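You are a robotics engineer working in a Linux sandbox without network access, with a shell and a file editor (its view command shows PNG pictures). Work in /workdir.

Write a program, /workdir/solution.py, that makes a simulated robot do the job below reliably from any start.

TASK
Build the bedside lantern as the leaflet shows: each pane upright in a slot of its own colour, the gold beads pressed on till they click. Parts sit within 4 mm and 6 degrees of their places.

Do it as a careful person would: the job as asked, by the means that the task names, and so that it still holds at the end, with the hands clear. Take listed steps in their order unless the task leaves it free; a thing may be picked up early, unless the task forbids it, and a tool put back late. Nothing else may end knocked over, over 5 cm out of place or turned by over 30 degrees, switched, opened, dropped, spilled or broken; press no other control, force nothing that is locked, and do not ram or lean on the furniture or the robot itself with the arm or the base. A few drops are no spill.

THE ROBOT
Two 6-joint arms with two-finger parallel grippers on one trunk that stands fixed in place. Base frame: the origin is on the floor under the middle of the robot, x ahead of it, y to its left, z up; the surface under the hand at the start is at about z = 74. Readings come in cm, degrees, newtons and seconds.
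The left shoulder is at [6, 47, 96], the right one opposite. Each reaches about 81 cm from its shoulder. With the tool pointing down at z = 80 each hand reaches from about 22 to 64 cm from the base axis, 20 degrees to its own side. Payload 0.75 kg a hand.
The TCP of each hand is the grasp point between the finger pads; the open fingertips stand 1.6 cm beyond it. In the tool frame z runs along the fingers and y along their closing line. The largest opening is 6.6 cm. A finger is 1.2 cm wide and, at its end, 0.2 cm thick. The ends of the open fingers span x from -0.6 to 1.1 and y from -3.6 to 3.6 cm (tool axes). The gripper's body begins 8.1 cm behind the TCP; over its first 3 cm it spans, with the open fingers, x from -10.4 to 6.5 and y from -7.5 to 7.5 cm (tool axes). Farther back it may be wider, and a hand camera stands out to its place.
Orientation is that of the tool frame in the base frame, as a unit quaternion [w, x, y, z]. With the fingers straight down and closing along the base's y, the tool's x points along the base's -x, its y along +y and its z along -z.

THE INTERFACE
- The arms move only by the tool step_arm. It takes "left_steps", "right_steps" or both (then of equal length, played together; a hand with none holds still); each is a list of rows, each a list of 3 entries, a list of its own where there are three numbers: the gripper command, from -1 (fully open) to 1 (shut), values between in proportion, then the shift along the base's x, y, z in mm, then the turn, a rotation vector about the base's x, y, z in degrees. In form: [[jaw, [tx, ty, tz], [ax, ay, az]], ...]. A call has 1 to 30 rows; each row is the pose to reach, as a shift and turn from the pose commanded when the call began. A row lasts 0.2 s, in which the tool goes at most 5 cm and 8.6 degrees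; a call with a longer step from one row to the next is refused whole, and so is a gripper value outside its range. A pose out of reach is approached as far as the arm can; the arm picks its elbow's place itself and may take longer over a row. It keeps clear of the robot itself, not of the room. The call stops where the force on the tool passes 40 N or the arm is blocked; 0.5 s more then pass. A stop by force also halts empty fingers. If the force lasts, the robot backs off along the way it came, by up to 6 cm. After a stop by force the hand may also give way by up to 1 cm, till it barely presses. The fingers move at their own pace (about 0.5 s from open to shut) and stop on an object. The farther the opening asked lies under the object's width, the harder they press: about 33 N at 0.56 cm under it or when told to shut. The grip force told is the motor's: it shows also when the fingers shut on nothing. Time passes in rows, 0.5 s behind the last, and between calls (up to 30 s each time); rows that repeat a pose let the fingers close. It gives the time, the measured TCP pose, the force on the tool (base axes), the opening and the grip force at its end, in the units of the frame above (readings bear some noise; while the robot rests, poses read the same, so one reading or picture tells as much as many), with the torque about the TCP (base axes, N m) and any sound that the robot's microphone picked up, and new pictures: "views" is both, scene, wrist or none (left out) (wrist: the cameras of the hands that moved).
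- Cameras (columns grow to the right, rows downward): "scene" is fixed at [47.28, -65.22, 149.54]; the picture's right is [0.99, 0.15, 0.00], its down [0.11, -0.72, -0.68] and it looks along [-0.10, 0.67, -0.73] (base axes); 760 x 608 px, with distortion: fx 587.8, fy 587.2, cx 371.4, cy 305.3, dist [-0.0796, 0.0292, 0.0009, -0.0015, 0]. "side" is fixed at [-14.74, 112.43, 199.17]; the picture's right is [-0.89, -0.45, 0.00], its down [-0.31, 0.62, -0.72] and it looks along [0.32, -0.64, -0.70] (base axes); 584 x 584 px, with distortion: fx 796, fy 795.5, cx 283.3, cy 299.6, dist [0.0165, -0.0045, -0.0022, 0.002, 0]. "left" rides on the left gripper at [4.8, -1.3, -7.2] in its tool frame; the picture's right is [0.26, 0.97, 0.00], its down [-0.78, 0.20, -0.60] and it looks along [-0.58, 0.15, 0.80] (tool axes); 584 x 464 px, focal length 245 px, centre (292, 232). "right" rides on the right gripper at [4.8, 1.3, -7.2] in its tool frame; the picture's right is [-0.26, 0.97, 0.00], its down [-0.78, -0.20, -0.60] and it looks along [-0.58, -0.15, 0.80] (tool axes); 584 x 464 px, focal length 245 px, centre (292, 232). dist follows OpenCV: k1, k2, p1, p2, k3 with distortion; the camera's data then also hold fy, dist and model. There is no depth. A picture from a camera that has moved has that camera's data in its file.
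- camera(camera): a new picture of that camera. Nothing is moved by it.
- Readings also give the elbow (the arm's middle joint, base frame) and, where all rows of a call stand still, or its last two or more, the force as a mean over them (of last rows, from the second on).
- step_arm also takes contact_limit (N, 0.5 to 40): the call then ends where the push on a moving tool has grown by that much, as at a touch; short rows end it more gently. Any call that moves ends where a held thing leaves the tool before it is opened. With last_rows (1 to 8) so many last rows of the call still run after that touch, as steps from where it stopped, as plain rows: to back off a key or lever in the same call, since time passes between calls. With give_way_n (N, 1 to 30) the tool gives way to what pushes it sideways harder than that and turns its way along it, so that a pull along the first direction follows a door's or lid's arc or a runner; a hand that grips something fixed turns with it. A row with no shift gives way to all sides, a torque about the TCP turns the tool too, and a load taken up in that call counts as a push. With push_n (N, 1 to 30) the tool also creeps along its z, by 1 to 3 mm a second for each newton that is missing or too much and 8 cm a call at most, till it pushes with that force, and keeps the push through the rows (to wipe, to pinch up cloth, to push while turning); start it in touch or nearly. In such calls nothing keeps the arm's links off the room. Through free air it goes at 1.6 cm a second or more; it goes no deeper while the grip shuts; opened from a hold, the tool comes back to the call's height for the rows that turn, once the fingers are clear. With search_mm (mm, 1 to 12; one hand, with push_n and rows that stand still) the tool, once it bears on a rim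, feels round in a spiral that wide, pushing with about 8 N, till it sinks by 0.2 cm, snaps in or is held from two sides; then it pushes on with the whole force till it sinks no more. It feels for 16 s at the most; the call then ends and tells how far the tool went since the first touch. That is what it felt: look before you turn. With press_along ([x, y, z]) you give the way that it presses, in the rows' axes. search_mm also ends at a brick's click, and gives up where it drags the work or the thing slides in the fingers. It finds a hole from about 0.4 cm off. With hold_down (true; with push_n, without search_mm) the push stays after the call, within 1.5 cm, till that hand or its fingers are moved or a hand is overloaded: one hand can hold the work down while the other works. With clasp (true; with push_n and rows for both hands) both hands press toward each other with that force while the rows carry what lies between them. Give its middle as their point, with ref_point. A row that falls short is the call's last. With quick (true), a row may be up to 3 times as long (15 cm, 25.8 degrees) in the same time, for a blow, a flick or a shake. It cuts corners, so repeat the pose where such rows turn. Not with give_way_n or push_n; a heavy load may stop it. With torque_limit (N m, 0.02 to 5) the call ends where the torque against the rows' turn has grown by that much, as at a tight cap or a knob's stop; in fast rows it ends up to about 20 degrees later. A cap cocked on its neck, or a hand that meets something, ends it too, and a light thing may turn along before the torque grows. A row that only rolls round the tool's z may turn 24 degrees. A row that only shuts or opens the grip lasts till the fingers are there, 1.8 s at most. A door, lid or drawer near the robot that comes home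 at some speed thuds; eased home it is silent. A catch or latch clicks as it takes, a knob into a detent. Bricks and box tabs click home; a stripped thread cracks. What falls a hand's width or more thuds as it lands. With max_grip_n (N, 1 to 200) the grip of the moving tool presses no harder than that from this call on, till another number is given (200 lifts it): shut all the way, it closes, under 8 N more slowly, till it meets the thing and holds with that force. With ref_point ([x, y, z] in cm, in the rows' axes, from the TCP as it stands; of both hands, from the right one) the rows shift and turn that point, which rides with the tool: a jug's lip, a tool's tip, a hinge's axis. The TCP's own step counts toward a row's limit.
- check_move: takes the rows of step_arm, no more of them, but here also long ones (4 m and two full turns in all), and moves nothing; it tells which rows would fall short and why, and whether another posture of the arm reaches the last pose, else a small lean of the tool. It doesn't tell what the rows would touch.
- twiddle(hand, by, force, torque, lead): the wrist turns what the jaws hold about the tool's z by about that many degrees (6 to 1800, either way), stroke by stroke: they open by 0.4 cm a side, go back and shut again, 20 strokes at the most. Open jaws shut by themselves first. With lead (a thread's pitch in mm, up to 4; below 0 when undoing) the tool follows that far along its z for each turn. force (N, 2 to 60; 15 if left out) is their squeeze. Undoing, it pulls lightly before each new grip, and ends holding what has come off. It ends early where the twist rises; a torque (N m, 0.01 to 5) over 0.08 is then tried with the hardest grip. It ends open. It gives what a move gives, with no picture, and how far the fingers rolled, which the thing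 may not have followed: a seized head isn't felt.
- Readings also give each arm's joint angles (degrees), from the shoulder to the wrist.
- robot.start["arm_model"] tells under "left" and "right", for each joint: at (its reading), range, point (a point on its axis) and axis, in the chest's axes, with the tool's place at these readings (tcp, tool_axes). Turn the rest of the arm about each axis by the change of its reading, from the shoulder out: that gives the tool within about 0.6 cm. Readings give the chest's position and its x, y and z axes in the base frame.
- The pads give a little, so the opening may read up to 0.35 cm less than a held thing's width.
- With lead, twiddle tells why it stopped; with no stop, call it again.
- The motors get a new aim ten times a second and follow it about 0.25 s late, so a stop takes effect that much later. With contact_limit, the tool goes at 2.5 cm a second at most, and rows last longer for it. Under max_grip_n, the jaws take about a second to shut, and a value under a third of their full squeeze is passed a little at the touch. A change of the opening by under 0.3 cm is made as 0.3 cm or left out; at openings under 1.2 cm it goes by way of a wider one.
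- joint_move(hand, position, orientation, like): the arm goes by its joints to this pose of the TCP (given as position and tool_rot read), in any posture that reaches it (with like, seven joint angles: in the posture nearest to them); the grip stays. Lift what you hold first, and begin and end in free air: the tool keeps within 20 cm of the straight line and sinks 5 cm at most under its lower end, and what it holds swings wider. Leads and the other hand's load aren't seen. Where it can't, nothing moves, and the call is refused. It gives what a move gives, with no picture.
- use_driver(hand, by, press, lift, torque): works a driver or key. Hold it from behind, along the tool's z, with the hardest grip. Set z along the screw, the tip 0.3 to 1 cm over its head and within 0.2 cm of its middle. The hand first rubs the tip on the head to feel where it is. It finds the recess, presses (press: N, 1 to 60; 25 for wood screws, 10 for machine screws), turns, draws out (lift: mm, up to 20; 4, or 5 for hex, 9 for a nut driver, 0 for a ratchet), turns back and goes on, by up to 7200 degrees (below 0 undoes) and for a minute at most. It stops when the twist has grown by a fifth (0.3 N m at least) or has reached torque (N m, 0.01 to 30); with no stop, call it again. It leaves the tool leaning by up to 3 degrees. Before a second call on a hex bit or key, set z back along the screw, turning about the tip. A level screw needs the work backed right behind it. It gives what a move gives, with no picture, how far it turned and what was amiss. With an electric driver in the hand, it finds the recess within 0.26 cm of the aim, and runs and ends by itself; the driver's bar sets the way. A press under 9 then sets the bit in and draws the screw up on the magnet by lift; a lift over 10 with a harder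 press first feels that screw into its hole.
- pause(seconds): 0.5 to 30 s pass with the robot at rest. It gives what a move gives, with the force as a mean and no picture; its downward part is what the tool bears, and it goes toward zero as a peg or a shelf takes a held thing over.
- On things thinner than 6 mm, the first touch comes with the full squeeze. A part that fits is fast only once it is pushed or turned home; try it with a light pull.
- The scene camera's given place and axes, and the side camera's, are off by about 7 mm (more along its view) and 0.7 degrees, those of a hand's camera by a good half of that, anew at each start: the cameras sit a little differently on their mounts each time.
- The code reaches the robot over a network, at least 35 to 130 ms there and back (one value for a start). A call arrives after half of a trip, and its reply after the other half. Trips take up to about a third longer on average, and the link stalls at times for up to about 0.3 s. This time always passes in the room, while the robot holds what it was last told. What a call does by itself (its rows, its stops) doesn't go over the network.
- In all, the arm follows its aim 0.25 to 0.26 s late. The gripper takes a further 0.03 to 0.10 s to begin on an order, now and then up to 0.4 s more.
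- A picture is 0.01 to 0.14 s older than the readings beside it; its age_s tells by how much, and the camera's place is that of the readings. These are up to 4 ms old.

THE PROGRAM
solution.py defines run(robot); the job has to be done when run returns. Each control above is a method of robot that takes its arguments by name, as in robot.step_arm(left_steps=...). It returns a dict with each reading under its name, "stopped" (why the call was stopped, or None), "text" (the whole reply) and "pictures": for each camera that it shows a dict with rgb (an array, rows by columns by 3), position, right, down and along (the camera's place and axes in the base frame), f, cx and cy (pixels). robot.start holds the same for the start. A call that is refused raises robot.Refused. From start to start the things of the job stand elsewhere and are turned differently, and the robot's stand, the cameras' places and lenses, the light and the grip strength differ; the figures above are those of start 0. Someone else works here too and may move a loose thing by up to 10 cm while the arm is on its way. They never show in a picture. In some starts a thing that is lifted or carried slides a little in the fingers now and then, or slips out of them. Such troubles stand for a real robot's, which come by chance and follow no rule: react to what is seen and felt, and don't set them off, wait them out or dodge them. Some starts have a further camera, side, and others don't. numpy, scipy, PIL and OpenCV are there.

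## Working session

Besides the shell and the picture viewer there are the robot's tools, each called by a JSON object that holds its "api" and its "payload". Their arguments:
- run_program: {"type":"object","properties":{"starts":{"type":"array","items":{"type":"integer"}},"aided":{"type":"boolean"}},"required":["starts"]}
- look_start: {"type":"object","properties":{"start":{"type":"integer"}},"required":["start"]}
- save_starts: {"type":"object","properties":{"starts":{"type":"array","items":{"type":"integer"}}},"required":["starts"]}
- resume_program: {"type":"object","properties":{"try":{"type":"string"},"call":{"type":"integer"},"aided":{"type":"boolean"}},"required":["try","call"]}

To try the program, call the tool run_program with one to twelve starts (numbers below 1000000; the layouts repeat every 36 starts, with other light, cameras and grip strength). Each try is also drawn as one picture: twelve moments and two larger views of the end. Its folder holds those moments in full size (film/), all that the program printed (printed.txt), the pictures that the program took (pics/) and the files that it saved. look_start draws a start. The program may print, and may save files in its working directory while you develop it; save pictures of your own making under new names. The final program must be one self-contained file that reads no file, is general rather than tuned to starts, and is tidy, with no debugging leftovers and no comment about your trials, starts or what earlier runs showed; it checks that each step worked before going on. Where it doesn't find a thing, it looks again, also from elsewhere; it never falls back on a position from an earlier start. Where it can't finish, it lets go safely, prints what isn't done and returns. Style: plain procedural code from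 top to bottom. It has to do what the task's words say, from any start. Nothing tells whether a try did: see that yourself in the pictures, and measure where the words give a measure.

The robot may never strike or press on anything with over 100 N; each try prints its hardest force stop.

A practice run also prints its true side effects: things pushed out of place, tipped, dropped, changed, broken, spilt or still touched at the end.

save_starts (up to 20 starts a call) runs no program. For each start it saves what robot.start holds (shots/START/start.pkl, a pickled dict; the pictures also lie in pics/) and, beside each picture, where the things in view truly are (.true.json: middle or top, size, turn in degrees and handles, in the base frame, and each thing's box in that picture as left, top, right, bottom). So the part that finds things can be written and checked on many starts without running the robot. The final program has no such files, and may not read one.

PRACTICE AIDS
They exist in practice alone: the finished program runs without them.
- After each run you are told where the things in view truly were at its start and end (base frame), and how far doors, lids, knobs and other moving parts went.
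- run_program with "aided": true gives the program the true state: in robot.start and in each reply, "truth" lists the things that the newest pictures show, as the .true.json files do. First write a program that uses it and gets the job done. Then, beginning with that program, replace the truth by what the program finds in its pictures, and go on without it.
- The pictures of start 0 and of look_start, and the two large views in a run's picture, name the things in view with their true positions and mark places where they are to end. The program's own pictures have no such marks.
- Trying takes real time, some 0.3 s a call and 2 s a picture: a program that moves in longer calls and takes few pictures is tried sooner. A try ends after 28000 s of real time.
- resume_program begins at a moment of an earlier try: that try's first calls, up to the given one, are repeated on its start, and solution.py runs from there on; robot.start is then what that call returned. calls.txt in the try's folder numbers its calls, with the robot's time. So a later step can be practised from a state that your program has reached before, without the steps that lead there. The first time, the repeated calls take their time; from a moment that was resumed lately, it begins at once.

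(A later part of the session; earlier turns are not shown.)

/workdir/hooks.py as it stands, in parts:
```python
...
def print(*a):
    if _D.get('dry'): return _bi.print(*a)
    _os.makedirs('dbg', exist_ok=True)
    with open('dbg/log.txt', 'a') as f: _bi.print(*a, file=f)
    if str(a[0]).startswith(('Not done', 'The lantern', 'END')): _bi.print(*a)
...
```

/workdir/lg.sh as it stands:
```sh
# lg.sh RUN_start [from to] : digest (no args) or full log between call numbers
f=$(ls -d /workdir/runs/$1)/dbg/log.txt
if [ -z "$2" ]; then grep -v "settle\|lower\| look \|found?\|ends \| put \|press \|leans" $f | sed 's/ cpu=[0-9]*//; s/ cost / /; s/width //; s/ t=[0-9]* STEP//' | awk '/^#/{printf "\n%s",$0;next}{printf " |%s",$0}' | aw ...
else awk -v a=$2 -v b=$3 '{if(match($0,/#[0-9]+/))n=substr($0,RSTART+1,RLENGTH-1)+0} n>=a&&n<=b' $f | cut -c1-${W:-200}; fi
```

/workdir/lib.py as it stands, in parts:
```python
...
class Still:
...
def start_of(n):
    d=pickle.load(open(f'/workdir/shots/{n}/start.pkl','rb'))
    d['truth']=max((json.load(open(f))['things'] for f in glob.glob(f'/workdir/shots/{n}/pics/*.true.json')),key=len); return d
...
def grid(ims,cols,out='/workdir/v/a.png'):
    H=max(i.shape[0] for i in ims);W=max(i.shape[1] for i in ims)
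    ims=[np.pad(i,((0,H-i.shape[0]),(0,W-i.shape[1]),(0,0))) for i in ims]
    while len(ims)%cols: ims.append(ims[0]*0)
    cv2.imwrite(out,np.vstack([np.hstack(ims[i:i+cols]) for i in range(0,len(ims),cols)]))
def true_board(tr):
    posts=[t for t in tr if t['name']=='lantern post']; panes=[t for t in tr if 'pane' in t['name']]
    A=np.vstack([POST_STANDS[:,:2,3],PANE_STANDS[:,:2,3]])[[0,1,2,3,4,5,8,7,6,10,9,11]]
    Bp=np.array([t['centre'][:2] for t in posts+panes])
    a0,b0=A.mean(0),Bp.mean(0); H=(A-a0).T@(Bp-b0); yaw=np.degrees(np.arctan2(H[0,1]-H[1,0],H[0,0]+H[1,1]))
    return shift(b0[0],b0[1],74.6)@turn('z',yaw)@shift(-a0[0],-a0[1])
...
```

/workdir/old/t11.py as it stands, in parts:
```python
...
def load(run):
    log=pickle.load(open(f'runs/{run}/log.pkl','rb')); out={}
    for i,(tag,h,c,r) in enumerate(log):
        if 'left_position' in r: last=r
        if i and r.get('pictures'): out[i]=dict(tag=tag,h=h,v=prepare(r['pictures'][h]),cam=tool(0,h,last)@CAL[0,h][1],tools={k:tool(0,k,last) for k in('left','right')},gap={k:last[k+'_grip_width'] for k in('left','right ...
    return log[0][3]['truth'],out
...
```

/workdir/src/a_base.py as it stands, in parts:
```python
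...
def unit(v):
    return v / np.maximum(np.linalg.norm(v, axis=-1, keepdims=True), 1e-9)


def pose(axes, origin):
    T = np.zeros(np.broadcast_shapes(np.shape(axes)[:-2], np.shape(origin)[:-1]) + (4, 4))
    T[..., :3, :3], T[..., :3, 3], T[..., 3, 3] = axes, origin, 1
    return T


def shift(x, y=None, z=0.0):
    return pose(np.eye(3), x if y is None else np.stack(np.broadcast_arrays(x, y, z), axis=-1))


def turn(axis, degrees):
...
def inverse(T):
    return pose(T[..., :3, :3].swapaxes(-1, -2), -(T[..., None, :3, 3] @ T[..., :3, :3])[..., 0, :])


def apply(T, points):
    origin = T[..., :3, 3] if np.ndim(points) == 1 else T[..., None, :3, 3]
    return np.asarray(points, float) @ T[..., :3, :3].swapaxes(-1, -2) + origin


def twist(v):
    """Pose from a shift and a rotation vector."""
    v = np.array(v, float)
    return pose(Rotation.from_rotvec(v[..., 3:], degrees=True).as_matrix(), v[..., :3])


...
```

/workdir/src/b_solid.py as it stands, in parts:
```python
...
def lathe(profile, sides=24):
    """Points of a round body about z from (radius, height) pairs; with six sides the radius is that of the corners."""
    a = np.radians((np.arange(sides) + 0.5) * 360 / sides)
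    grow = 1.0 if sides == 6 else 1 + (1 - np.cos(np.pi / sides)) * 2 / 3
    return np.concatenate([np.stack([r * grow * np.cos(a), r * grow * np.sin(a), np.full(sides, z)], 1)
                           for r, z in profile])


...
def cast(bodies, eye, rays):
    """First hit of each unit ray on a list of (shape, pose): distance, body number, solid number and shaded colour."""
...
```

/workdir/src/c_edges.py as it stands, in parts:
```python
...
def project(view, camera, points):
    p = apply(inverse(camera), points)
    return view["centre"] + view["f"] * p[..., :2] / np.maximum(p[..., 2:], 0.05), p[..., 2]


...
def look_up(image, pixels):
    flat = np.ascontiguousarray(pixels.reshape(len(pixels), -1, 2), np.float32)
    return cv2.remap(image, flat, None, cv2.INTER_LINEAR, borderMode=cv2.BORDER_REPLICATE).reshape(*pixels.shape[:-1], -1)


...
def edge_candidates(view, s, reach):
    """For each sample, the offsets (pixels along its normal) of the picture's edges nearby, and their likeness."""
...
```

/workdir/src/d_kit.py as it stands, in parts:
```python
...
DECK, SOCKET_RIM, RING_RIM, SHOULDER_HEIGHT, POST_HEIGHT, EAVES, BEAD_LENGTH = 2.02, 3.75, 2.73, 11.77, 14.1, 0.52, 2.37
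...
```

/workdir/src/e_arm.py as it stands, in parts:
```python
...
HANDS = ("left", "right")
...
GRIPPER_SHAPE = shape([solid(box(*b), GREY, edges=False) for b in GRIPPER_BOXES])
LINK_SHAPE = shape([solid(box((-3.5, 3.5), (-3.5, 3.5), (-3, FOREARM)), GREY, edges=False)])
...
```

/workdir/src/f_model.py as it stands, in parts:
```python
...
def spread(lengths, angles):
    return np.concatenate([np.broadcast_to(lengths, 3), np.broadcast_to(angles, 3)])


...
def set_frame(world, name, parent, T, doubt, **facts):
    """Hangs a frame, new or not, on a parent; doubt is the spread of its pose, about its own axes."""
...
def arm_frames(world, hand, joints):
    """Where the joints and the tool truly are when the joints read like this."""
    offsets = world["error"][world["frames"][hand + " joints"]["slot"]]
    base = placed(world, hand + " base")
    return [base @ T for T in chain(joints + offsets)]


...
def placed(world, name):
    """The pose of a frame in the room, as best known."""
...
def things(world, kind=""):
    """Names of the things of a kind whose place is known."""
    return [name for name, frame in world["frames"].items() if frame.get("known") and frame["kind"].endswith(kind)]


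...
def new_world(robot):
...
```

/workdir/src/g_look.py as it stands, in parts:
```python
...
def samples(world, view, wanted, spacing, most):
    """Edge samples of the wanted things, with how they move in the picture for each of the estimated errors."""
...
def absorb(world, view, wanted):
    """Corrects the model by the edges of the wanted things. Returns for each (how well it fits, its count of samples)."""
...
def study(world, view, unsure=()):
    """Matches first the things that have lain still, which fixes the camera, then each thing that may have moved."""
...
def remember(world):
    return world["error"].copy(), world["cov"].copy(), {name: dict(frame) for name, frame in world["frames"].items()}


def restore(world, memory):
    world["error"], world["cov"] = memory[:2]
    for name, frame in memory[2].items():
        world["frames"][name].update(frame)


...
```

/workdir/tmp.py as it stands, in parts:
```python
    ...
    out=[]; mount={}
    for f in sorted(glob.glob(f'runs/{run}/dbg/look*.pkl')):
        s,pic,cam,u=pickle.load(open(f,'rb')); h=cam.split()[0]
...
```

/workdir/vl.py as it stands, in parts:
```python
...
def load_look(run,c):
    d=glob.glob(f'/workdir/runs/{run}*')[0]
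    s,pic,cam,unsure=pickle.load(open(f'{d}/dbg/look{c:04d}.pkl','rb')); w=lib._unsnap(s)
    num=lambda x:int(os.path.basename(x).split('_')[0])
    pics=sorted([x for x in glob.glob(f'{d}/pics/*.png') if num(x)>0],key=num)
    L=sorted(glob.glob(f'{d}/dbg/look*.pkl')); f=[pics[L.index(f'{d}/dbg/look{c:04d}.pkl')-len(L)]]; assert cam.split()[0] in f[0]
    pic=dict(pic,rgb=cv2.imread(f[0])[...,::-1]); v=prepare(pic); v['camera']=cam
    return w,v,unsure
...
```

```bash
cd /workdir && export OMP_NUM_THREADS=1 OPENBLAS_NUM_THREADS=1; cat > bd1.py <<'E'
# collects both-end hypotheses for every bead sighting
from vl import *
import lib
rows=[]
for run in sys.argv[2:]:
    for f in sorted(glob.glob(f'runs/{run}/dbg/look*.pkl')):
        c=int(f[-8:-4])
        if c>int(os.environ.get('MAXC',9999)): break
        s=pickle.load(open(f,'rb'))[0]
        w,v,u=load_look(run,c)
        bs=[b for b in things(w,'bead') if w['frames'][b]['seat'] is None]
        if not bs: continue
        s=samples(w,v,bs,3,300)
        if s is None or max(np.sum(s['name']==b) for b in bs)<20: continue
        fits=study(w,v,u)
        for b in bs:
            if b not in fits or fits[b][1]<16: continue
            fr=w['frames'][b]; m=remember(w); T0=fr['pose']@twist(w['error'][fr['slot']]); H=[]
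            for T in (T0,T0@shift(0,0,BEAD_LENGTH)@turn('x',180)):
                set_frame(w,b,fr['parent'],T,spread(0.12,(6,6,0)))
                fit=absorb(w,v,[b]).get(b,(0,0)); cam=placed(w,v['camera']); P=placed(w,b)
                s=samples(w,v,[b],2,300); parts=[(0,0),(0,0)]
                if s is not None:
                    o,l=edge_candidates(v,s,3); t=(l*np.exp(-.5*(o/.8)**2)).sum(1); mt=t/(t+.2)
                    parts=[(mt[s['part']==k].mean() if (s['part']==k).any() else 0,(s['part']==k).sum()) for k in (0,1)]
                eye=apply(inverse(P),cam[:3,3]); face=-eye[2]/np.linalg.norm(eye)
                rings=[look_up(v['rgb'],project(v,cam,apply(P,lathe([(r,0)],12)))[0][None])[0] for r in (0.01,0.2,0.58)]
                H.append(dict(fit=fit,parts=parts,face=face,rings=np.array(rings),axis=(inverse(placed(w,'board'))@P)[:3,2],dist=np.linalg.norm(eye)))
                mid=project(v,cam,apply(P,(0,0,1.18)))[0]
                w['error'],w['cov']=m[0].copy(),m[1].copy()
            restore(w,m)
            R=1.9*v['f']/H[0]['dist']; M=np.array([[40/R,0,40-mid[0]*40/R],[0,40/R,40-mid[1]*40/R]])
            crop=cv2.warpAffine(np.clip(255*(v['rgb']/255)**.8,0,255).astype(np.uint8),M,(80,80),flags=cv2.INTER_CUBIC)
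            rows.append(dict(run=run,c=c,b=b,held=fr['parent'] in HANDS,cam=v['camera'][:5],H=H,crop=crop,f=v['f'],at=(inverse(placed(w,'board'))@placed(w,b))@[0,0,1.18,1],first=fits[b]))
pickle.dump(rows,open(sys.argv[1],'wb')); print(len(rows))
E
(time python3 bd1.py /tmp/bdA.pkl 020_start45 020_start43 020_start46) 2>&1 | grep -v "^$\|user\|sys" & (MAXC=700 python3 bd1.py /tmp/bdB.pkl 020_start71 020_start40; MAXC=126 python3 bd1.py /tmp/bdC.pkl 020_start62) ; wait
```

```text
487
63
880
real	2m18.822s
```

```bash
cd /workdir && export OMP_NUM_THREADS=1 OPENBLAS_NUM_THREADS=1; cat > bd2.py <<'E'
from lib import *
rows=sum([pickle.load(open(f'/tmp/bd{x}.pkl','rb')) for x in 'ABC'],[])
rng=np.random.default_rng(int(sys.argv[1]))
# the hypothesis whose hole faces the camera
for r in rows:
    k=int(r['H'][1]['face']>r['H'][0]['face']); r['k']=k; r['h']=r['H'][k]; r['o']=r['H'][1-k]
sel=[r for r in rows if r['h']['face']>.35 and r['h']['parts'][1][1]>=8]
print(len(rows),len(sel))
pick=[sel[i] for i in rng.choice(len(sel),84,replace=False)]
pick.sort(key=lambda r:r['h']['parts'][1][0])
ims=[]
for r in pick:
    im=cv2.resize(r['crop'][...,::-1],(100,100),interpolation=cv2.INTER_CUBIC); im=np.pad(im,((0,26),(0,0),(0,0)))
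    cv2.putText(im,'h%.2f f%.1f d%d'%(r['h']['parts'][1][0],r['h']['face'],r['h']['dist']),(0,110),0,.36,(255,255,255),1)
    g=r['h']['rings']
    cv2.putText(im,'%+.2f %d/%d'%(r['h']['parts'][0][0]-r['o']['parts'][0][0],g[:2,:,0].mean(),g[2,:,0].mean()),(0,123),0,.36,(255,255,255),1); ims.append(im)
grid(ims,12)
E
python3 bd2.py 0
```

```text
1430 745
```

View /workdir/v/a.png

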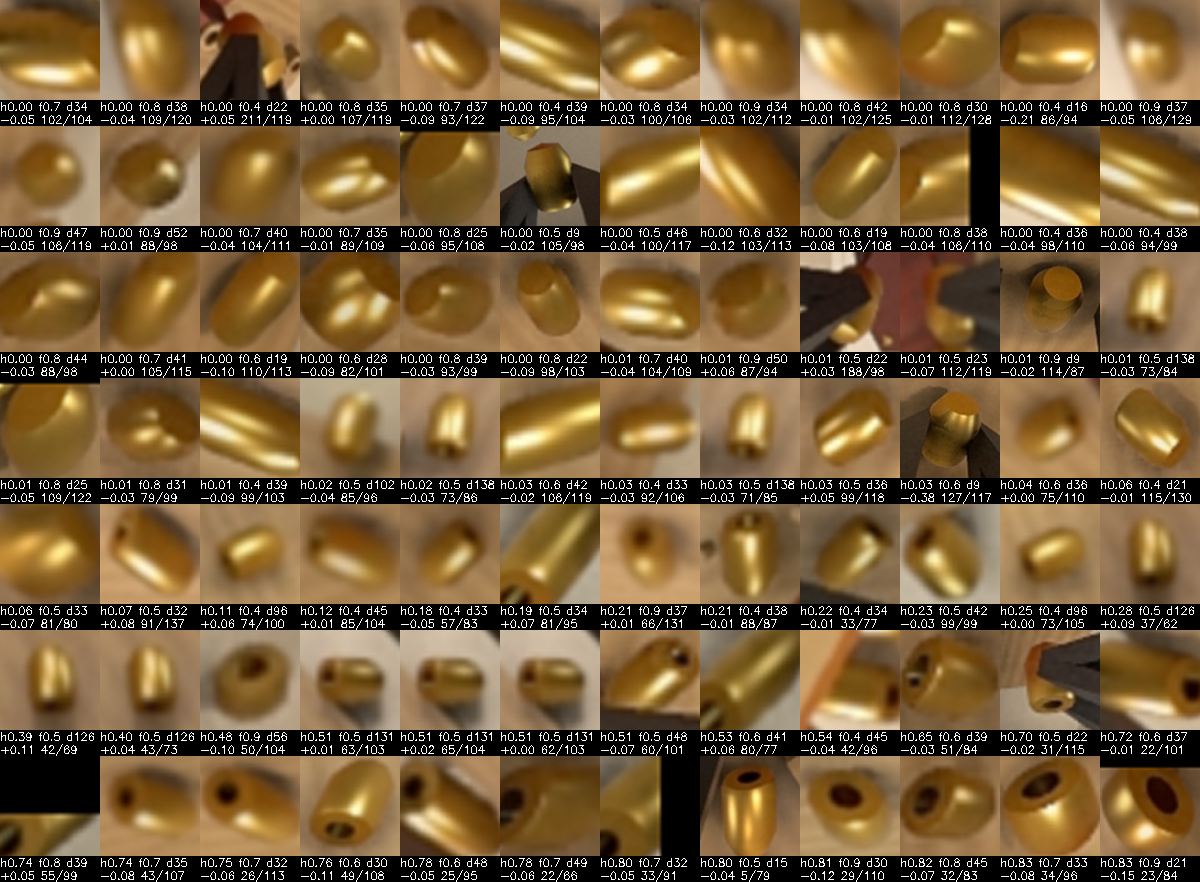

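```bash
cd /workdir && export OMP_NUM_THREADS=1 OPENBLAS_NUM_THREADS=1; cat > bd3.py <<'E'
from lib import *
rows=sum([pickle.load(open(f'/tmp/bd{x}.pkl','rb')) for x in 'ABC'],[])
for r in rows:
    k=int(r['H'][1]['face']>r['H'][0]['face']); r['k']=k; r['h']=r['H'][k]; r['o']=r['H'][1-k]
sel=[r for r in rows if r['h']['face']>.3 and r['h']['parts'][1][1]>=6 and r['h']['parts'][0][0]>.35]
G={}
for r in sel:
    if not r['held']: G.setdefault((r['run'],r['b'],*np.round(r['at'][:2]/3)),[]).append(r)
pos,neg=[],[]
for k,g in G.items():
    a0=g[0]['h']['axis']; g=[r for r in g if abs(r['h']['axis']@a0)>.7]
    sg=np.array([np.sign(r['h']['axis']@a0) for r in g]); m=np.array([r['h']['parts'][1][0] for r in g]); tot=np.sum(sg*np.clip(m-.12,-.12,.3))
    if len(g)<4: continue
    sv=[r for r in g if r['c']<46]
    early=sum(np.sign(r['h']['axis']@a0)*np.sign(tot)*np.clip(r['h']['parts'][1][0]-.1,-.1,.2) for r in sv)
    print(k[0][-2:],k[1],len(g),'%.1f'%abs(tot),'survey %d %.2f'%(len(sv),early),end=' | ')
    for r,s in zip(g,sg): (pos if s*tot>0 else neg).append(r)
print()
for nm,L in (('hole',pos),('closed',neg)):
    for lo,hi in ((.3,.45),(.45,.6),(.6,1.1)):
        for far in (0,1):
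            m=np.array([r['h']['parts'][1][0] for r in L if lo<=r['h']['face']<hi and (r['f']/r['h']['dist']<6.5)==far])
            print(nm,lo,'far' if far else 'near',len(m),np.histogram(m,[0,.02,.05,.1,.2,.3,.5,1])[0])
bad=[r for r in pos if r['h']['parts'][1][0]<.07]+[r for r in neg if r['h']['parts'][1][0]>.1]+[r for r in sel if r['held'] and .04<r['h']['parts'][1][0]<.4]
ims=[]
for r in bad[:72]:
    im=cv2.resize(r['crop'][...,::-1],(100,100),interpolation=cv2.INTER_CUBIC); im=np.pad(im,((0,26),(0,0),(0,0)))
    cv2.putText(im,'h%.2f f%.1f d%d'%(r['h']['parts'][1][0],r['h']['face'],r['h']['dist']),(0,110),0,.36,(255,255,255),1)
    cv2.putText(im,'%s %d n%d b%.1f'%(r['run'][-2:],r['c'],r['h']['parts'][1][1],r['h']['parts'][0][0]),(0,123),0,.36,(255,255,255),1); ims.append(im)
print(len(bad)); grid(ims,12)
E
python3 bd3.py
```

```text
45 bead 0 27 3.8 survey 2 0.30 | 45 bead 5 66 8.3 survey 1 0.15 | 45 bead 2 10 0.4 survey 0 0.00 | 45 bead 3 13 3.6 survey 0 0.00 | 45 bead 1 5 0.5 survey 0 0.00 | 45 bead 4 6 0.6 survey 0 0.00 | 43 bead 0 13 1.2 survey 1 0.09 | 43 bead 4 25 3.7 survey 3 0.40 | 43 bead 1 36 3.5 survey 2 0.17 | 43 bead 3 32 8.1 survey 7 0.79 | 43 bead 5 40 4.9 survey 2 0.30 | 43 bead 2 7 1.0 survey 1 0.10 | 46 bead 2 36 4.5 survey 6 0.84 | 46 bead 4 7 0.8 survey 3 0.34 | 46 bead 0 48 9.0 survey 3 0.39 | 46 bead 1 29 6.9 survey 1 0.09 | 46 bead 5 20 4.1 survey 1 0.20 | 46 bead 5 16 3.0 survey 1 0.20 | 46 bead 3 15 3.1 survey 0 0.00 | 71 bead 1 28 4.1 survey 1 0.20 | 71 bead 2 29 4.8 survey 1 0.20 | 71 bead 0 5 0.3 survey 2 -0.01 | 71 bead 3 44 2.0 survey 2 0.07 | 71 bead 4 35 7.0 survey 0 0.00 | 40 bead 0 40 4.9 survey 2 0.20 | 40 bead 5 25 4.1 survey 2 0.30 | 40 bead 3 8 1.2 survey 2 0.40 | 40 bead 4 8 1.6 survey 3 0.34 | 40 bead 1 21 1.7 survey 2 0.15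 | 40 bead 2 32 9.3 survey 2 0.40 | 62 bead 0 8 1.9 survey 3 0.33 | 62 bead 1 4 0.1 survey 1 0.03 | 62 bead 4 6 0.9 survey 3 0.49 | 62 bead 5 11 0.8 survey 4 0.26 | 62 bead 2 9 1.0 survey 4 0.29 | 62 bead 3 8 2.2 survey 4 0.80 | 
hole 0.3 near 28 [0 1 3 5 6 9 4]
hole 0.3 far 95 [ 1  3 11 32 21 24  3]
hole 0.45 near 52 [ 1  2  4  4  5  6 30]
hole 0.45 far 85 [ 4  5  6  5 16 25 24]
hole 0.6 near 99 [ 0  0  0  0  1  3 95]
hole 0.6 far 29 [ 0  0  0  2  1  1 25]
closed 0.3 near 29 [14  4  8  2  0  1  0]
closed 0.3 far 22 [17  1  1  1  2  0  0]
closed 0.45 near 48 [42  5  1  0  0  0  0]
closed 0.45 far 49 [42  4  2  1  0  0  0]
closed 0.6 near 121 [111   5   3   1   1   0   0]
closed 0.6 far 115 [104   7   2   2   0   0   0]
48
```

View /workdir/v/a.png

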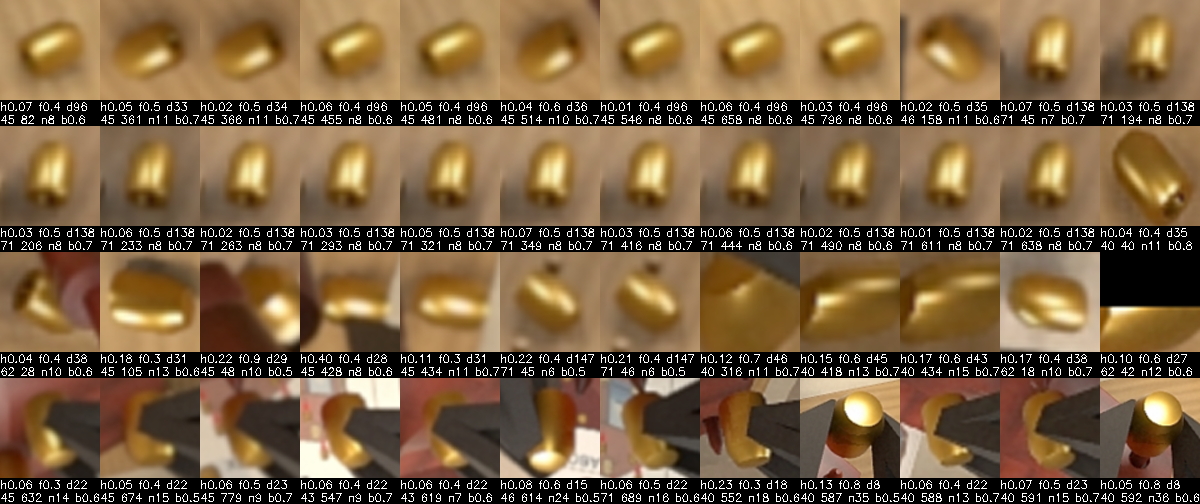

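```bash
cd /workdir && export OMP_NUM_THREADS=1 OPENBLAS_NUM_THREADS=1; for s in 43 45 71 46 40; do echo == $s; grep -o "LOW [a-z]* [0-9]* *[0-9.]*/[0-9]*" runs/020_start$s/dbg/log.txt | awk '{f=$NF; split(f,a,"/"); k=$2; n[k]++; if(a[1]<0.2)v[k]++} END{for(k in n)printf "%s %d(%d)  ",k,n[k],v[k]; print ""}'; grep -o "#[0-9]* look.*LOW board [0-9./]*" runs/020_start$s/dbg/log.txt | awk '{print $1,$3,$NF}' | head -8 | tr '\n' ';'; echo; done; python3 - <<'E'
from lib import *
d=start_of(0); print([j['range'] for j in d['arm_model']['left']['joints']] if 'joints' in d['arm_model']['left'] else d['arm_model']['left'])
P=np.array([start_of(n)['pictures']['scene']['position'] for n in range(36)]); print(P.min(0),P.max(0))
E
```

```text
== 43
board 5(0)  plinth 6(1)  bead 7(0)  roof 7(0)  post 48(7)  pane 11(3)  
#145 left 0.35/137;#302 left 0.37/122;#642 left 0.29/235;#644 left 0.20/232;#647 left 0.30/220;
== 45
board 5(0)  plinth 8(1)  bead 11(3)  post 32(4)  pane 23(2)  
#232 left 0.38/186;#750 left 0.31/189;#761 left 0.38/215;#763 left 0.29/214;#769 left 0.36/211;
== 71
board 4(0)  plinth 4(0)  candle 1(0)  bead 13(3)  roof 3(1)  post 52(9)  pane 21(9)  
#110 right 0.36/133;#787 left 0.34/199;#789 left 0.29/192;#795 left 0.35/207;
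== 46
board 2(0)  plinth 11(0)  candle 1(0)  bead 28(6)  roof 3(2)  post 41(16)  pane 38(16)  
#13 left 0.35/146;#137 left 0.32/133;
== 40
board 4(0)  plinth 19(0)  candle 1(0)  bead 59(21)  roof 14(0)  post 40(8)  pane 29(9)  
#77 left 0.28/79;#136 left 0.36/116;#203 left 0.36/191;#205 left 0.38/168;
{'at': [50.84, 10.66, 0.0, 83.27, -0.04, 87.12, 50.65], 'range': [[-175.0, 175.0], [-104.0, 70.0], [0.0, 0.0], [2.0, 178.0], [-175.0, 175.0], [-105.0, 126.0], [-175.0, 175.0]], 'point': [[6.0, 47.0, -4.8], [6.0, 47.0, 0.0], [6.0, 47.0, 0.0], [13.2, 38.16, 28.38], [25.8, 22.69, 27.01], [32.1, 14.96, 26.33], [31.99, 15.11, 15.85]], 'axis': [[0.0, 0.0, -1.0], [0.7753, 0.6315, 0.0], [0.0, 0.0, 0.0], [0.7753, 0.6315, 0.0], [-0.6301, 0.7735, 0.0685], [0.7754, 0.6315, 0.0008], [0.0109, -0.0146, 0.9998]], 'slides': [False, False, False, False, False, False, False], 'tcp': [31.89, 15.25, 6.36], 'tool_axes': [[-0.9999, 0.0024, 0.0102], [0.0026, 0.9999, 0.0146], [-0.0101, 0.0146, -0.9998]]}
[ -42.06 -121.9   140.25] [ 91.67 112.1  224.86]
```

```bash
cd /workdir && export OMP_NUM_THREADS=1 OPENBLAS_NUM_THREADS=1; for s in 43 45 71; do echo == $s $(grep -m1 "STEP roof" runs/020_start$s/dbg/log.txt | cut -d' ' -f1) $(grep -m1 "STEP bead" runs/020_start$s/dbg/log.txt | cut -d' ' -f1); grep " look " runs/020_start$s/dbg/log.txt | python3 -c "
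import sys,re
for l in sys.stdin:
    m=[x for x in re.findall(r'LOW (\w+ ?\d?) ([\d.]+)/(\d+)',l) if float(x[1])<.25 and int(x[2])>=25]
    if m: print(l.split()[0],l.split()[2][0],' '.join('%s:%s/%s'%x for x in m),end='; ')
print()"; done; python3 vl.py 020_start43 644 | cut -c1-300; cp v/a.png v/b.png; python3 vl.py 020_start71 789 110 | cut -c1-300; python3 -c "
import cv2,numpy as np
cv2.imwrite('v/a.png',np.hstack([cv2.imread('v/b.png'),cv2.imread('v/a.png')]))"
```

```text
== 43 #498 #528
#369 r pane 1:0.00/45 pane 4:0.14/86; #528 r post 5:0.09/26; #547 r post 4:0.24/36; #550 r post 4:0.22/38; #635 r pane 2:0.24/52; #644 l board:0.20/232; 
== 45 #545 #578
#480 r post 1:0.23/68; #501 r post 0:0.23/76; #509 r post 2:0.24/62; #674 r post 1:0.21/44; #680 r post 1:0.23/44; #717 r pane 0:0.16/66; #775 l bead 3:0.20/30; #795 l bead 3:0.14/30; 
== 71 #637 #667
#106 r bead 5:0.01/28; #107 r bead 5:0.01/26; #653 l pane 4:0.16/33; #666 l post 1:0.21/26; #737 r post 2:0.24/27; #761 l post 1:0.24/31; #765 l post 1:0.24/31; #781 l post 1:0.22/31; #883 l pane 1:0.19/39; 
644 left camera bead1:0.58/72 bead4:0.58/85 board:0.20/232
789 left camera bead5:0.65/65 board:0.29/192
110 right camera bead0:0.58/58 bead3:0.66/21 board:0.36/133 pane0:0.73/129 pane3:0.30/6 pane5:0.77/41 plinth:0.25/39
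```

View /workdir/v/a.png

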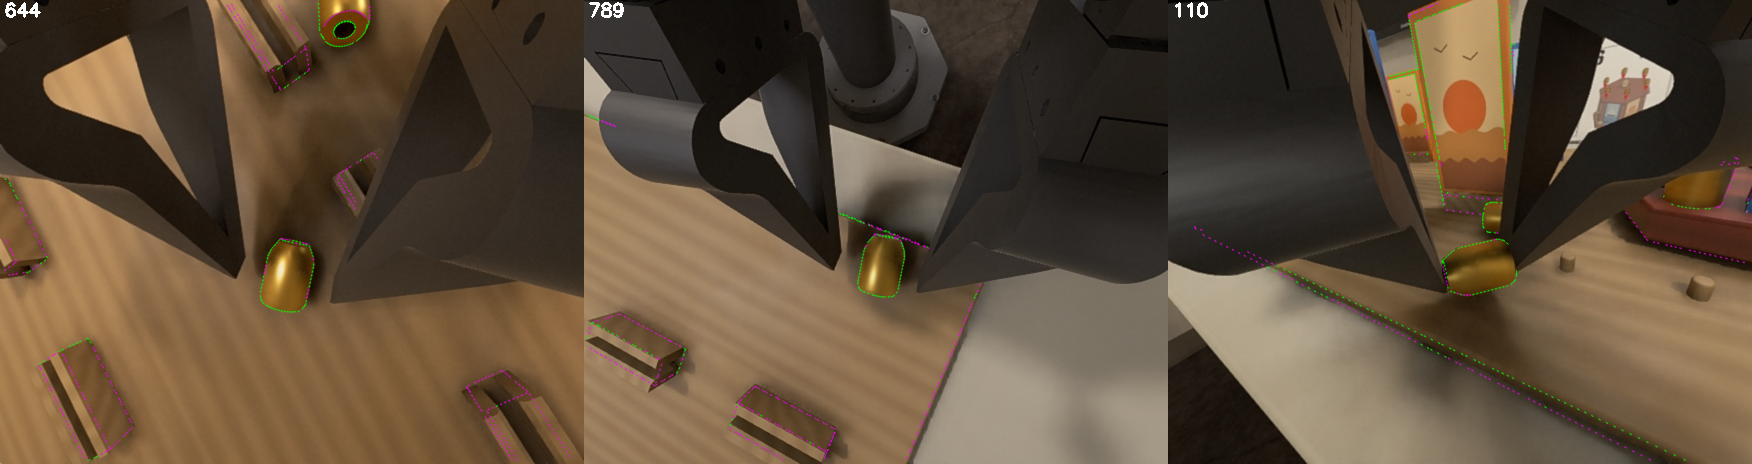

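```bash
cd /workdir && N=200 W=330 sh lg.sh 020_start62 | head -24;  sh lg.sh 020_start62 126 200 | grep -v "ends\|settle" | cut -c1-190 | head -50
```

```text
  (x1)
#44 candle ring | drag (np.float64(2.2522350243706297), array([-3.76, -1.37,  0.  ])) 0.5097270943685899
#59 candle ring | plan candle 0.50 right 3.79 tilt 45 -> ring
#84 blue pane slot0 | plan pane 4 5.79 left 5.63 tilt 45 -> slot1
#113 blue pane slot0 | plan pane 4 1.21 right 5.63 tilt 45 -> slot5 |The plinth has been moved.
#145 blue pane slot0 | rescue bead 3 later 4.0 now 0.5 way 8.7 | plan bead 3 8.65 left 2.37 tilt -180 -> spare[-15.  34.   1.]
#169 blue pane slot0 | plan pane 0 4.76 left 5.63 tilt 45 -> slot4 |The orange pane met the rim; aiming again.
#206 blue pane slot0 | plan pane 0 0.83 right 0.52 tilt 45 -> slot1
#235 blue pane slot0 | plan pane 3 3.98 left 5.63 tilt 45 -> slot4
#262 blue pane slot0 | plan pane 3 0.14 right 0.52 tilt 30 -> slot0
#293 blue pane slot0 | plan pane 3 0.19 right 0.52 tilt 30 -> slot0 |Trouble: the plinth is not where it was.
#309 blue pane slot0 |The green pane is not where it was. |The candle is not where it was. |The orange pane is not where it was. |The orange pane is not where it was. |The orange pane is not where it was. |The blue pane met the rim; aiming again. |The plinth has been moved. |Trouble: row 5 steps farther than a row can; nothing m
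#399 candle ring |The plinth has been moved. |The candle is not where it was. |The green pane is not where it was. |The candle is not where it was. |The orange pane is not where it was. |The candle is not where it was. |The plinth has been moved. |Trouble: the plinth is not where it was.
#486 candle ring |The plinth has been moved. |The orange pane is not where it was. |The green pane is not where it was. |The blue pane met the rim; aiming again. |The blue pane met the rim; aiming again. |The blue pane met the rim; aiming again. |The blue pane met the rim; aiming again. |Trouble: the blue pane does not go in.
#583 candle ring |The plinth has been moved. |The green pane is not where it was. |The plinth has been moved. |The orange pane is not where it was. |The green pane is not where it was. |The blue pane met the rim; aiming again. |The blue pane met the rim; aiming again. |The blue pane met the rim; aiming again. |The blue pane met 
#680 candle ring |The plinth has been moved. |The green pane is not where it was. |The plinth has been moved. |The green pane is not where it was. |The green pane is not where it was. |The plinth has been moved. |The orange pane is not where it was.
#766 candle ring |The green pane is not where it was. |The green pane is not where it was. |The orange pane is not where it was. |Not done: candle, blue pane, orange pane, green pane, blue pane, orange pane, green pane, post, post, post, post, post, post, roof, bead, bead, bead, bead, bead, bead. |END t=1606 calls=835
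  #126 look right n12 mean 0.55 pane 4 0.69/250 d[ -6.67 -11.27   0.03] sd 0.10 LOW plinth 0.10/105
  #130 look right n7 mean 0.70 pane 4 0.76/249 d[ 0.05  0.   -0.02] sd 0.09
  #131 look left  n12 mean 0.65 pane 4 0.63/188 d[-0.02  0.02 -0.04] sd 0.04
  #136 look left  n12 mean 0.65 pane 4 0.66/188 d[ 0.01  0.03 -0.01] sd 0.05
  #137 look right n7 mean 0.70 pane 4 0.76/250 d[-0.01 -0.02  0.01] sd 0.03
   #138 lower 1.63 miss [-0.05 -0.14 -0.08] F [-5.9 -1.8  1.6]
   #139 lower 1.22 miss [ 0.11 -0.05  0.1 ] F [-1.3 -1.2  1.8]
   #140 lower 0.81 miss [-0.06 -0.11 -0.11] F [-4.4 -0.2  0.9]
   #141 lower 0.40 miss [-0.   -0.09  0.04] F [-7.4 -2.1  0.6]
  #144 look left  n12 mean 0.65
  #145 look right n12 mean 0.68
 put pane 4 [-0.01 -0.02  0.04  0.05 -0.5  -0.1 ] plinth [ -4.43  -2.76  -0.    -0.18  -0.14 -86.11]
#145 t=233 cpu=20 STEP blue pane slot0
   leans t= 233   0.5/?     .      .      .      .      . 
  #146 look scene n17 mean 0.55
 rescue bead 3 later 4.0 now 0.5 way 8.7
 plan bead 3 cost 8.65 left width 2.37 tilt -180 -> spare[-15.  34.   1.]
  #150 look left  n10 mean 0.71
  #152 look left  n9 mean 0.61
  #158 look left  n9 mean 0.65 bead 3 0.65/59 d[ 0.05  0.03 -0.01] sd 0.05 LOW roof 0.30/18
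  #160 look left  n4 mean 0.65 bead 3 0.70/61 d[ 0.03 -0.05  0.03] sd 0.55
  #161 look left  n4 mean 0.65 bead 3 0.70/60 d[ 0.01 -0.01  0.  ] sd 0.55
  #164 look left  n4 mean 0.65 bead 3 0.68/60 d[-0.02 -0.02 -0.01] sd 0.55
   #165 lower -0.10 miss [-0.   -0.02  0.14] F [-4.5  3.8  2.4]
   #166 lower -0.10 miss [-0.04 -0.04  0.03] F [-2.8  1.4  2.1]
  #169 look left  n4 mean 0.65
 put bead 3 [ 0.04  0.05 -0.01 -0.23  3.56  0.01] plinth [ -4.44  -2.77   0.01  -0.18  -0.04 -86.01]
#169 t=262 cpu=22 STEP blue pane slot0
   leans t= 262   0.4/?     .      .      .      .      . 
  #170 look scene n19 mean 0.59
 plan pane 0 cost 4.76 left width 5.63 tilt 45 -> slot4
  #174 look left  n6 mean 0.67
  #176 look left  n6 mean 0.66
  #182 look left  n5 mean 0.67 pane 0 0.65/250 d[-0.02  0.09  0.01] sd 0.10
  #186 look left  n8 mean 0.68 pane 0 0.67/252 d[ 0.   -0.09 -0.07] sd 0.08
  #187 look right n13 mean 0.66 pane 0 0.64/117 d[ 0.02  0.07 -0.  ] sd 0.04
  #190 look right n13 mean 0.66 pane 0 0.59/98 d[-0.01  0.    0.  ] sd 0.05
  #191 look left  n9 mean 0.69 pane 0 0.66/252 d[-0.01 -0.02 -0.02] sd 0.03
   #192 lower 1.63 miss [ 0.17 -0.24  0.43] F [-1.2  1.6  0.9]
The orange pane met the rim; aiming again.
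  #197 look right n13 mean 0.66 pane 0 0.62/100 d[0.01 0.05 0.02] sd 0.07
  #198 look left  n9 mean 0.68 pane 0 0.66/251 d[ 0.   -0.03 -0.02] sd 0.04
   #199 lower 1.63 miss [-0.16  0.11 -0.26] F [-2.3  2.8  1.3]
   #200 lower 1.22 miss [ 0.02  0.06 -0.03] F [-3.6  6.2  1.2]
```

```bash
cd /workdir && export OMP_NUM_THREADS=1 OPENBLAS_NUM_THREADS=1; sh lg.sh 020_start62 262 316 | grep -v "ends\|settle" | cut -c1-210 | head -50
```

```text
  #262 look left  n8 mean 0.67
 put pane 3 [-0.02 -0.04  0.09  0.34 -0.14  0.1 ] plinth [ -4.41  -2.81  -0.    -0.09  -0.03 -86.11]
#262 t=367 cpu=29 STEP blue pane slot0
   leans t= 367   0.2/? -0.3/?     .      .   0.1/?     . 
  #263 look scene n16 mean 0.62
 plan pane 3 cost 0.14 right width 0.52 tilt 30 -> slot0
  #269 look right n13 mean 0.64 LOW pane 4 0.33/23
  #271 look right n12 mean 0.68
  #274 look right n12 mean 0.62 pane 3 0.69/132 d[-0.11  0.08 -0.04] sd 0.14 LOW pane 4 0.34/39
  #277 look right n12 mean 0.63 pane 3 0.68/130 d[ 0.1  -0.03 -0.03] sd 0.14 LOW pane 4 0.34/32
  #278 look left  n13 mean 0.69 pane 3 0.76/189 d[ 0.08 -0.07  0.05] sd 0.04
  #284 look left  n14 mean 0.69 pane 3 0.73/181 d[-0.02 -0.04 -0.03] sd 0.05
  #285 look right n12 mean 0.62 pane 3 0.70/130 d[0.02 0.04 0.  ] sd 0.04
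   #286 lower 1.63 miss [ 0.1  -0.22 -0.23] F [-3.2 -1.2  0. ]
   #287 lower 1.22 miss [ 0.   -0.18 -0.1 ] F [-0.8 -0.3  2.1]
   #288 lower 0.81 miss [ 0.02 -0.05 -0.02] F [-0.3  0.8  1.7]
   #289 lower 0.40 miss [-0.04 -0.03  0.04] F [1.6 0.7 2.5]
  #292 look left  n14 mean 0.68
  #293 look right n13 mean 0.67
 put pane 3 [-0.   -0.02  0.03  0.18 -4.8   0.32] plinth [ -4.41  -2.82  -0.    -0.09  -0.04 -86.08]
#293 t=403 cpu=31 STEP blue pane slot0
   leans t= 403   0.2/? -0.4/?     .      .   4.8/?     . 
  #294 look scene n18 mean 0.63
 plan pane 3 cost 0.19 right width 0.52 tilt 30 -> slot0
  #300 look right n13 mean 0.65 LOW pane 4 0.37/28
  #302 look right n12 mean 0.64
    found? plinth right 0.00 0.12/178 [58.49 -8.37 74.67]
  #305 look right n12 mean 0.44 pane 3 0.48/129 d[-1.11  0.5   0.19] sd 0.17 LOW pane 0 0.04/178 LOW plinth 0.07/166 LOW pane 2 0.36/31 LOW candle 0.15/114 LOW pane 4 0.17/44
  #308 look right n12 mean 0.47 pane 3 0.67/131 d[ 1.91  0.33 -0.21] sd 0.13 LOW pane 0 0.08/179 LOW pane 2 0.18/30 LOW candle 0.17/106 LOW pane 4 0.06/88
  #309 look left  n15 mean 0.57 pane 3 0.75/187 d[ 0.03 -0.06 -0.01] sd 0.05 LOW pane 0 0.28/21 LOW pane 4 0.03/71
Trouble: the plinth is not where it was.
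#309 t=425 cpu=35 STEP blue pane slot0
   leans t= 425   0.3/? -0.5/?     .      .      .      . 
The green pane is not where it was.
    found? pane 4 scene 0.20 0.20/84 [ 56.56 -14.24  82.47]
  #310 look scene n17 mean 0.52 pane 3 0.78/41 d[ 0.    0.   -0.01] sd 0.05 LOW pane 0 0.19/44 LOW candle 0.05/32 LOW pane 4 0.16/89
    found? pane 4 scene 0.28 0.25/54 [ 56.58 -14.2   82.35]
  #315 look scene n14 mean 0.61 pane 3 0.73/84 d[-0.01  0.03  0.01] sd 0.17 LOW pane 0 0.30/32 LOW plinth 0.37/64
    found? pane 4 side  0.15 0.30/53 [ 56.53 -13.91  82.46]
  #316 look side  n21 mean 0.56 pane 3 0.71/61 d[-0.   -0.03 -0.01] sd 0.16 LOW pane 0 0.14/64 LOW candle 0.10/34
    found? pane 4 right 0.37 0.48/25 [ 56.5  -14.27  82.43]
```

```bash
cd /workdir && export OMP_NUM_THREADS=1 OPENBLAS_NUM_THREADS=1; python3 vl.py 020_start62 302 305 309 310 | cut -c1-100; cat > tmp.py <<'E'
from vl import *
m=pickle.load(open(glob.glob('runs/020_start62/dbg/moves.pkl')[0],'rb'))
for x in m:
    if 299<=x[0]<=305 or 120<=x[0]<=125 or 270<=x[0]<=274: print(x[0],x[1],len(x[2]),x[2][-1]-x[3],x[4],x[5])
E
python3 tmp.py
```

```text
302 right camera bead0:0.74/54 bead1:0.70/36 bead2:0.65/50 bead3:0.61/30 board:0.62/150 candle:0.73/
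305 right camera bead0:0.74/45 bead1:0.72/33 bead2:0.66/45 bead3:0.59/29 board:0.60/154 candle:0.15/
309 left camera bead4:0.67/25 bead5:0.58/18 board:0.65/224 candle:0.10/11 pane0:0.28/21 pane3:0.75/1
310 scene camera bead2:0.61/15 bead4:0.52/15 bead5:0.48/25 board:0.60/199 candle:0.05/32 pane0:0.19/
120 right 2 [-0.02 -0.47 -0.08 -0.31 -0.19 -0.04] [0.1 1.3 2.5] 6.6
122 right 4 [ 0.2  -0.34 -0.06 -0.73 -0.26  0.24] [0.9 1.4 2. ] 6.6
124 right 2 [ 0.18 -0.42 -0.29 -0.14  0.01  0.15] [2.7 4.4 4.4] 5.6
125 right 5 [ 0.17 -2.14 -1.4  -0.22  0.45 -0.51] [ 2.6  2.2 -3.8] 5.6
270 right 4 [-0.11 -0.27 -0.16  0.27 -0.22  0.02] [0.4 0.7 2.8] 2.28
272 right 2 [-0.09 -0.32 -0.23  0.06 -0.15 -0.34] [-3.5 -2.3  1.9] 0.38
273 right 5 [-0.09 -2.18 -0.93  0.33  0.33 -0.3 ] [ 2.1  0.8 -3.9] 0.38
299 right 2 [-0.1  -0.23 -0.18  0.18 -0.39 -0.05] [1.1 0.7 1.9] 2.28
301 right 4 [ 0.2  -0.47  0.31 -0.01 -0.8   0.3 ] [1.1 0.9 1.9] 2.28
303 right 2 [ 0.14 -0.51 -0.08 -0.17 -0.14  0.27] [2.1 1.2 7.2] 0.38
304 right 5 [-0.05 -2.86 -1.2  -0.02 -0.27 -0.98] [ 1.3  1.5 -8.7] 0.4
```

View /workdir/v/a.png

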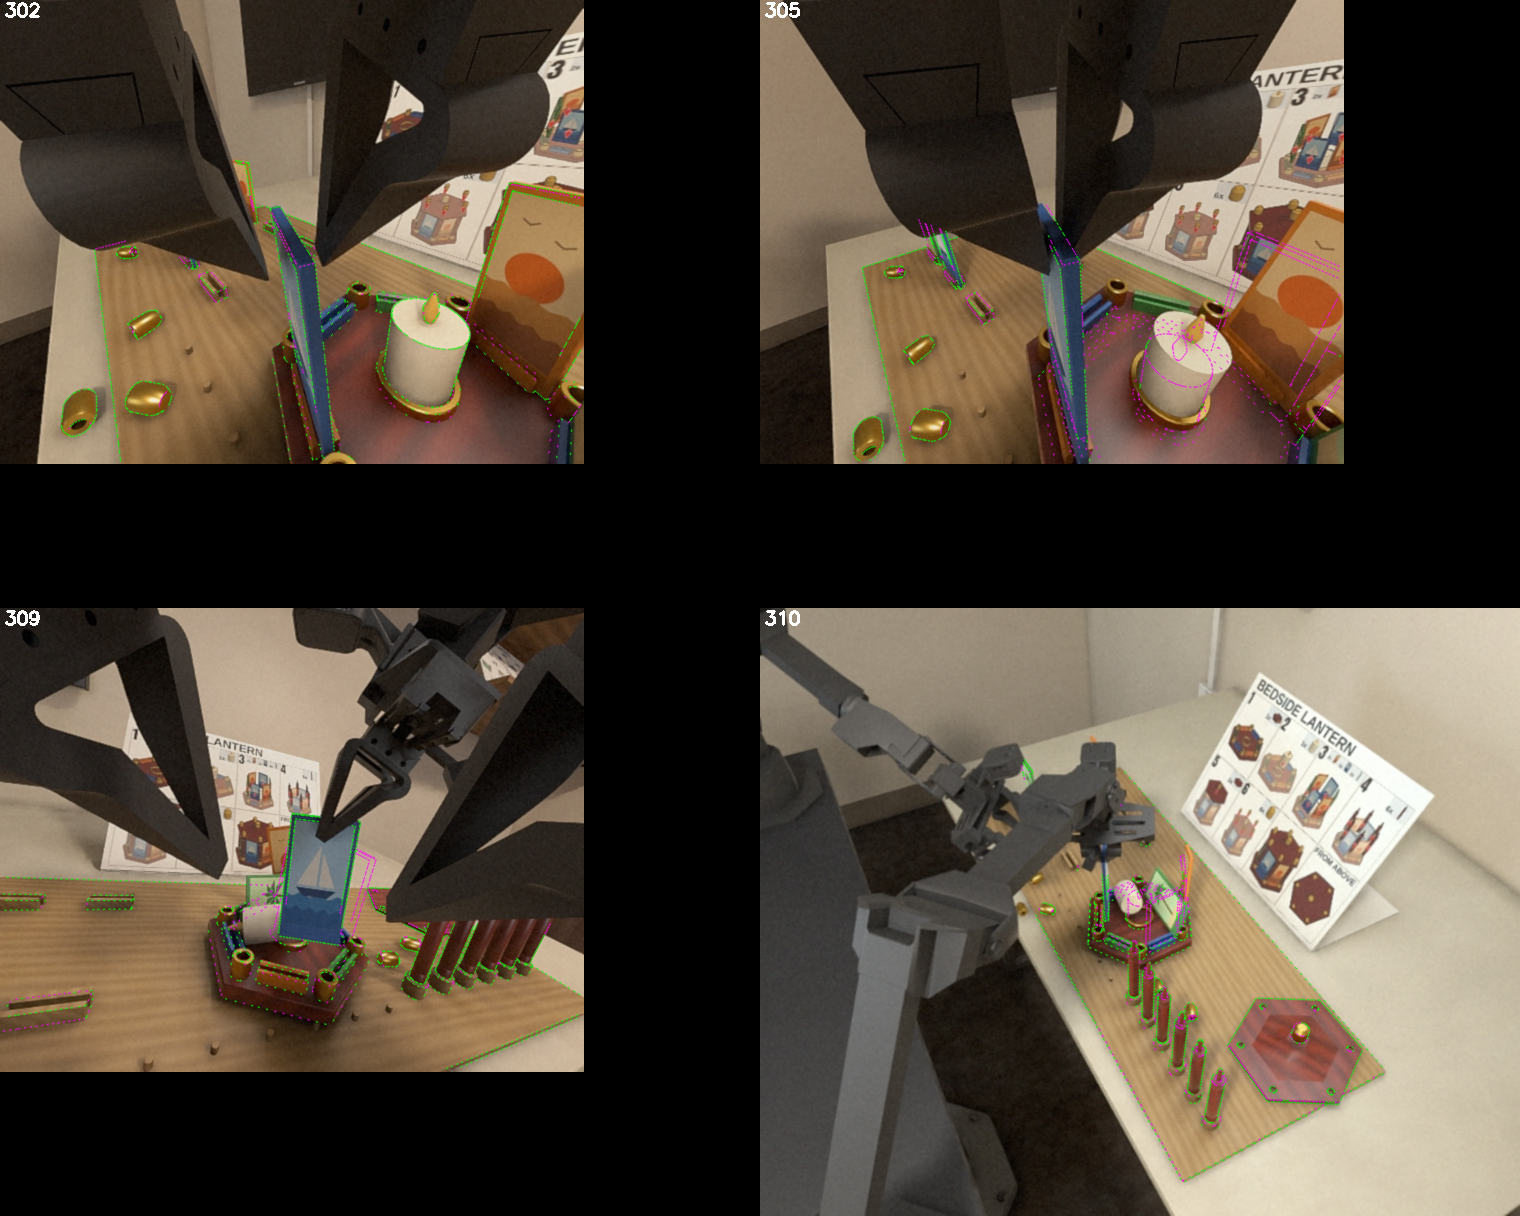

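```bash
cd /workdir && export OMP_NUM_THREADS=1 OPENBLAS_NUM_THREADS=1; cp -r src old/src_v3
cat > tmp.py <<'E'
from lib import *
C=[(-15,-18,110,0,70,0),(-15,-35,125,0,75,0),(0,-35,125,0,75,0),(-30,-35,125,0,75,0),(-15,-50,135,0,70,0),(10,-35,125,0,75,0),(-15,-35,135,0,60,0)]
R=[]
for n in range(36):
    d=start_of(n); w=new_world(Still(d)); B=true_board(d['truth']); eye=np.array(d['pictures']['scene']['position'])
    pl=[t for t in d['truth'] if 'plinth' in t['name']][0]['centre']
    P1=lathe([(8,0),(8,7),(8,14),(0.1,2)],8)+(pl[0],pl[1],75.); P2=apply(B,np.array([(x,y,1) for x in range(-20,13,4) for y in range(-40,41,5)],float))
    row=[]
    for c in C:
        bodies=[]
        for h,s in zip(HANDS,(1,-1)):
            F=arm_frames(w,h,np.array(c,float)*(s,1,1,1,1,1)); bodies+=[(GRIPPER_SHAPE,F[6]),(LINK_SHAPE,F[1]),(LINK_SHAPE,F[2])]
        row.append([np.mean(cast(bodies,eye,unit(P-eye))[0]<np.linalg.norm(P-eye,axis=1)) for P in (P1,P2)])
    R.append(row)
R=np.array(R)
for c,r in zip(C,R.transpose(1,0,2)):
    F=arm_frames(w,'left',np.array(c,float)); print(c,'mean',r.mean(0),'max',r.max(0),(r[:,0]>.3).sum(),'tool',F[6][:3,3],'elbow',F[2][:3,3])
E
python3 tmp.py
```

```text
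(-15, -18, 110, 0, 70, 0) mean [0.2  0.17] max [0.94 0.58] 10 tool [ 37.44  38.58 106.33] elbow [  2.52  47.93 126.37]
(-15, -35, 125, 0, 75, 0) mean [0.08 0.11] max [0.78 0.41] 2 tool [ 28.06  41.09 104.7 ] elbow [ -5.91  50.19 123.99]
(0, -35, 125, 0, 75, 0) mean [0.11 0.12] max [0.84 0.47] 6 tool [ 28.84  47.   104.7 ] elbow [ -6.33  47.   123.99]
(-30, -35, 125, 0, 75, 0) mean [0.06 0.08] max [0.66 0.25] 3 tool [ 25.78  35.58 104.7 ] elbow [ -4.68  53.16 123.99]
(-15, -50, 135, 0, 70, 0) mean [0.03 0.06] max [0.47 0.25] 2 tool [ 24.52  42.04 104.36] elbow [-12.5   51.96 119.85]
(10, -35, 125, 0, 75, 0) mean [0.09 0.11] max [0.88 0.55] 4 tool [ 28.49  50.97 104.7 ] elbow [ -6.14  44.86 123.99]
(-15, -35, 135, 0, 60, 0) mean [0.07 0.1 ] max [0.53 0.41] 3 tool [ 29.23  40.78 100.02] elbow [ -5.91  50.19 123.99]
```

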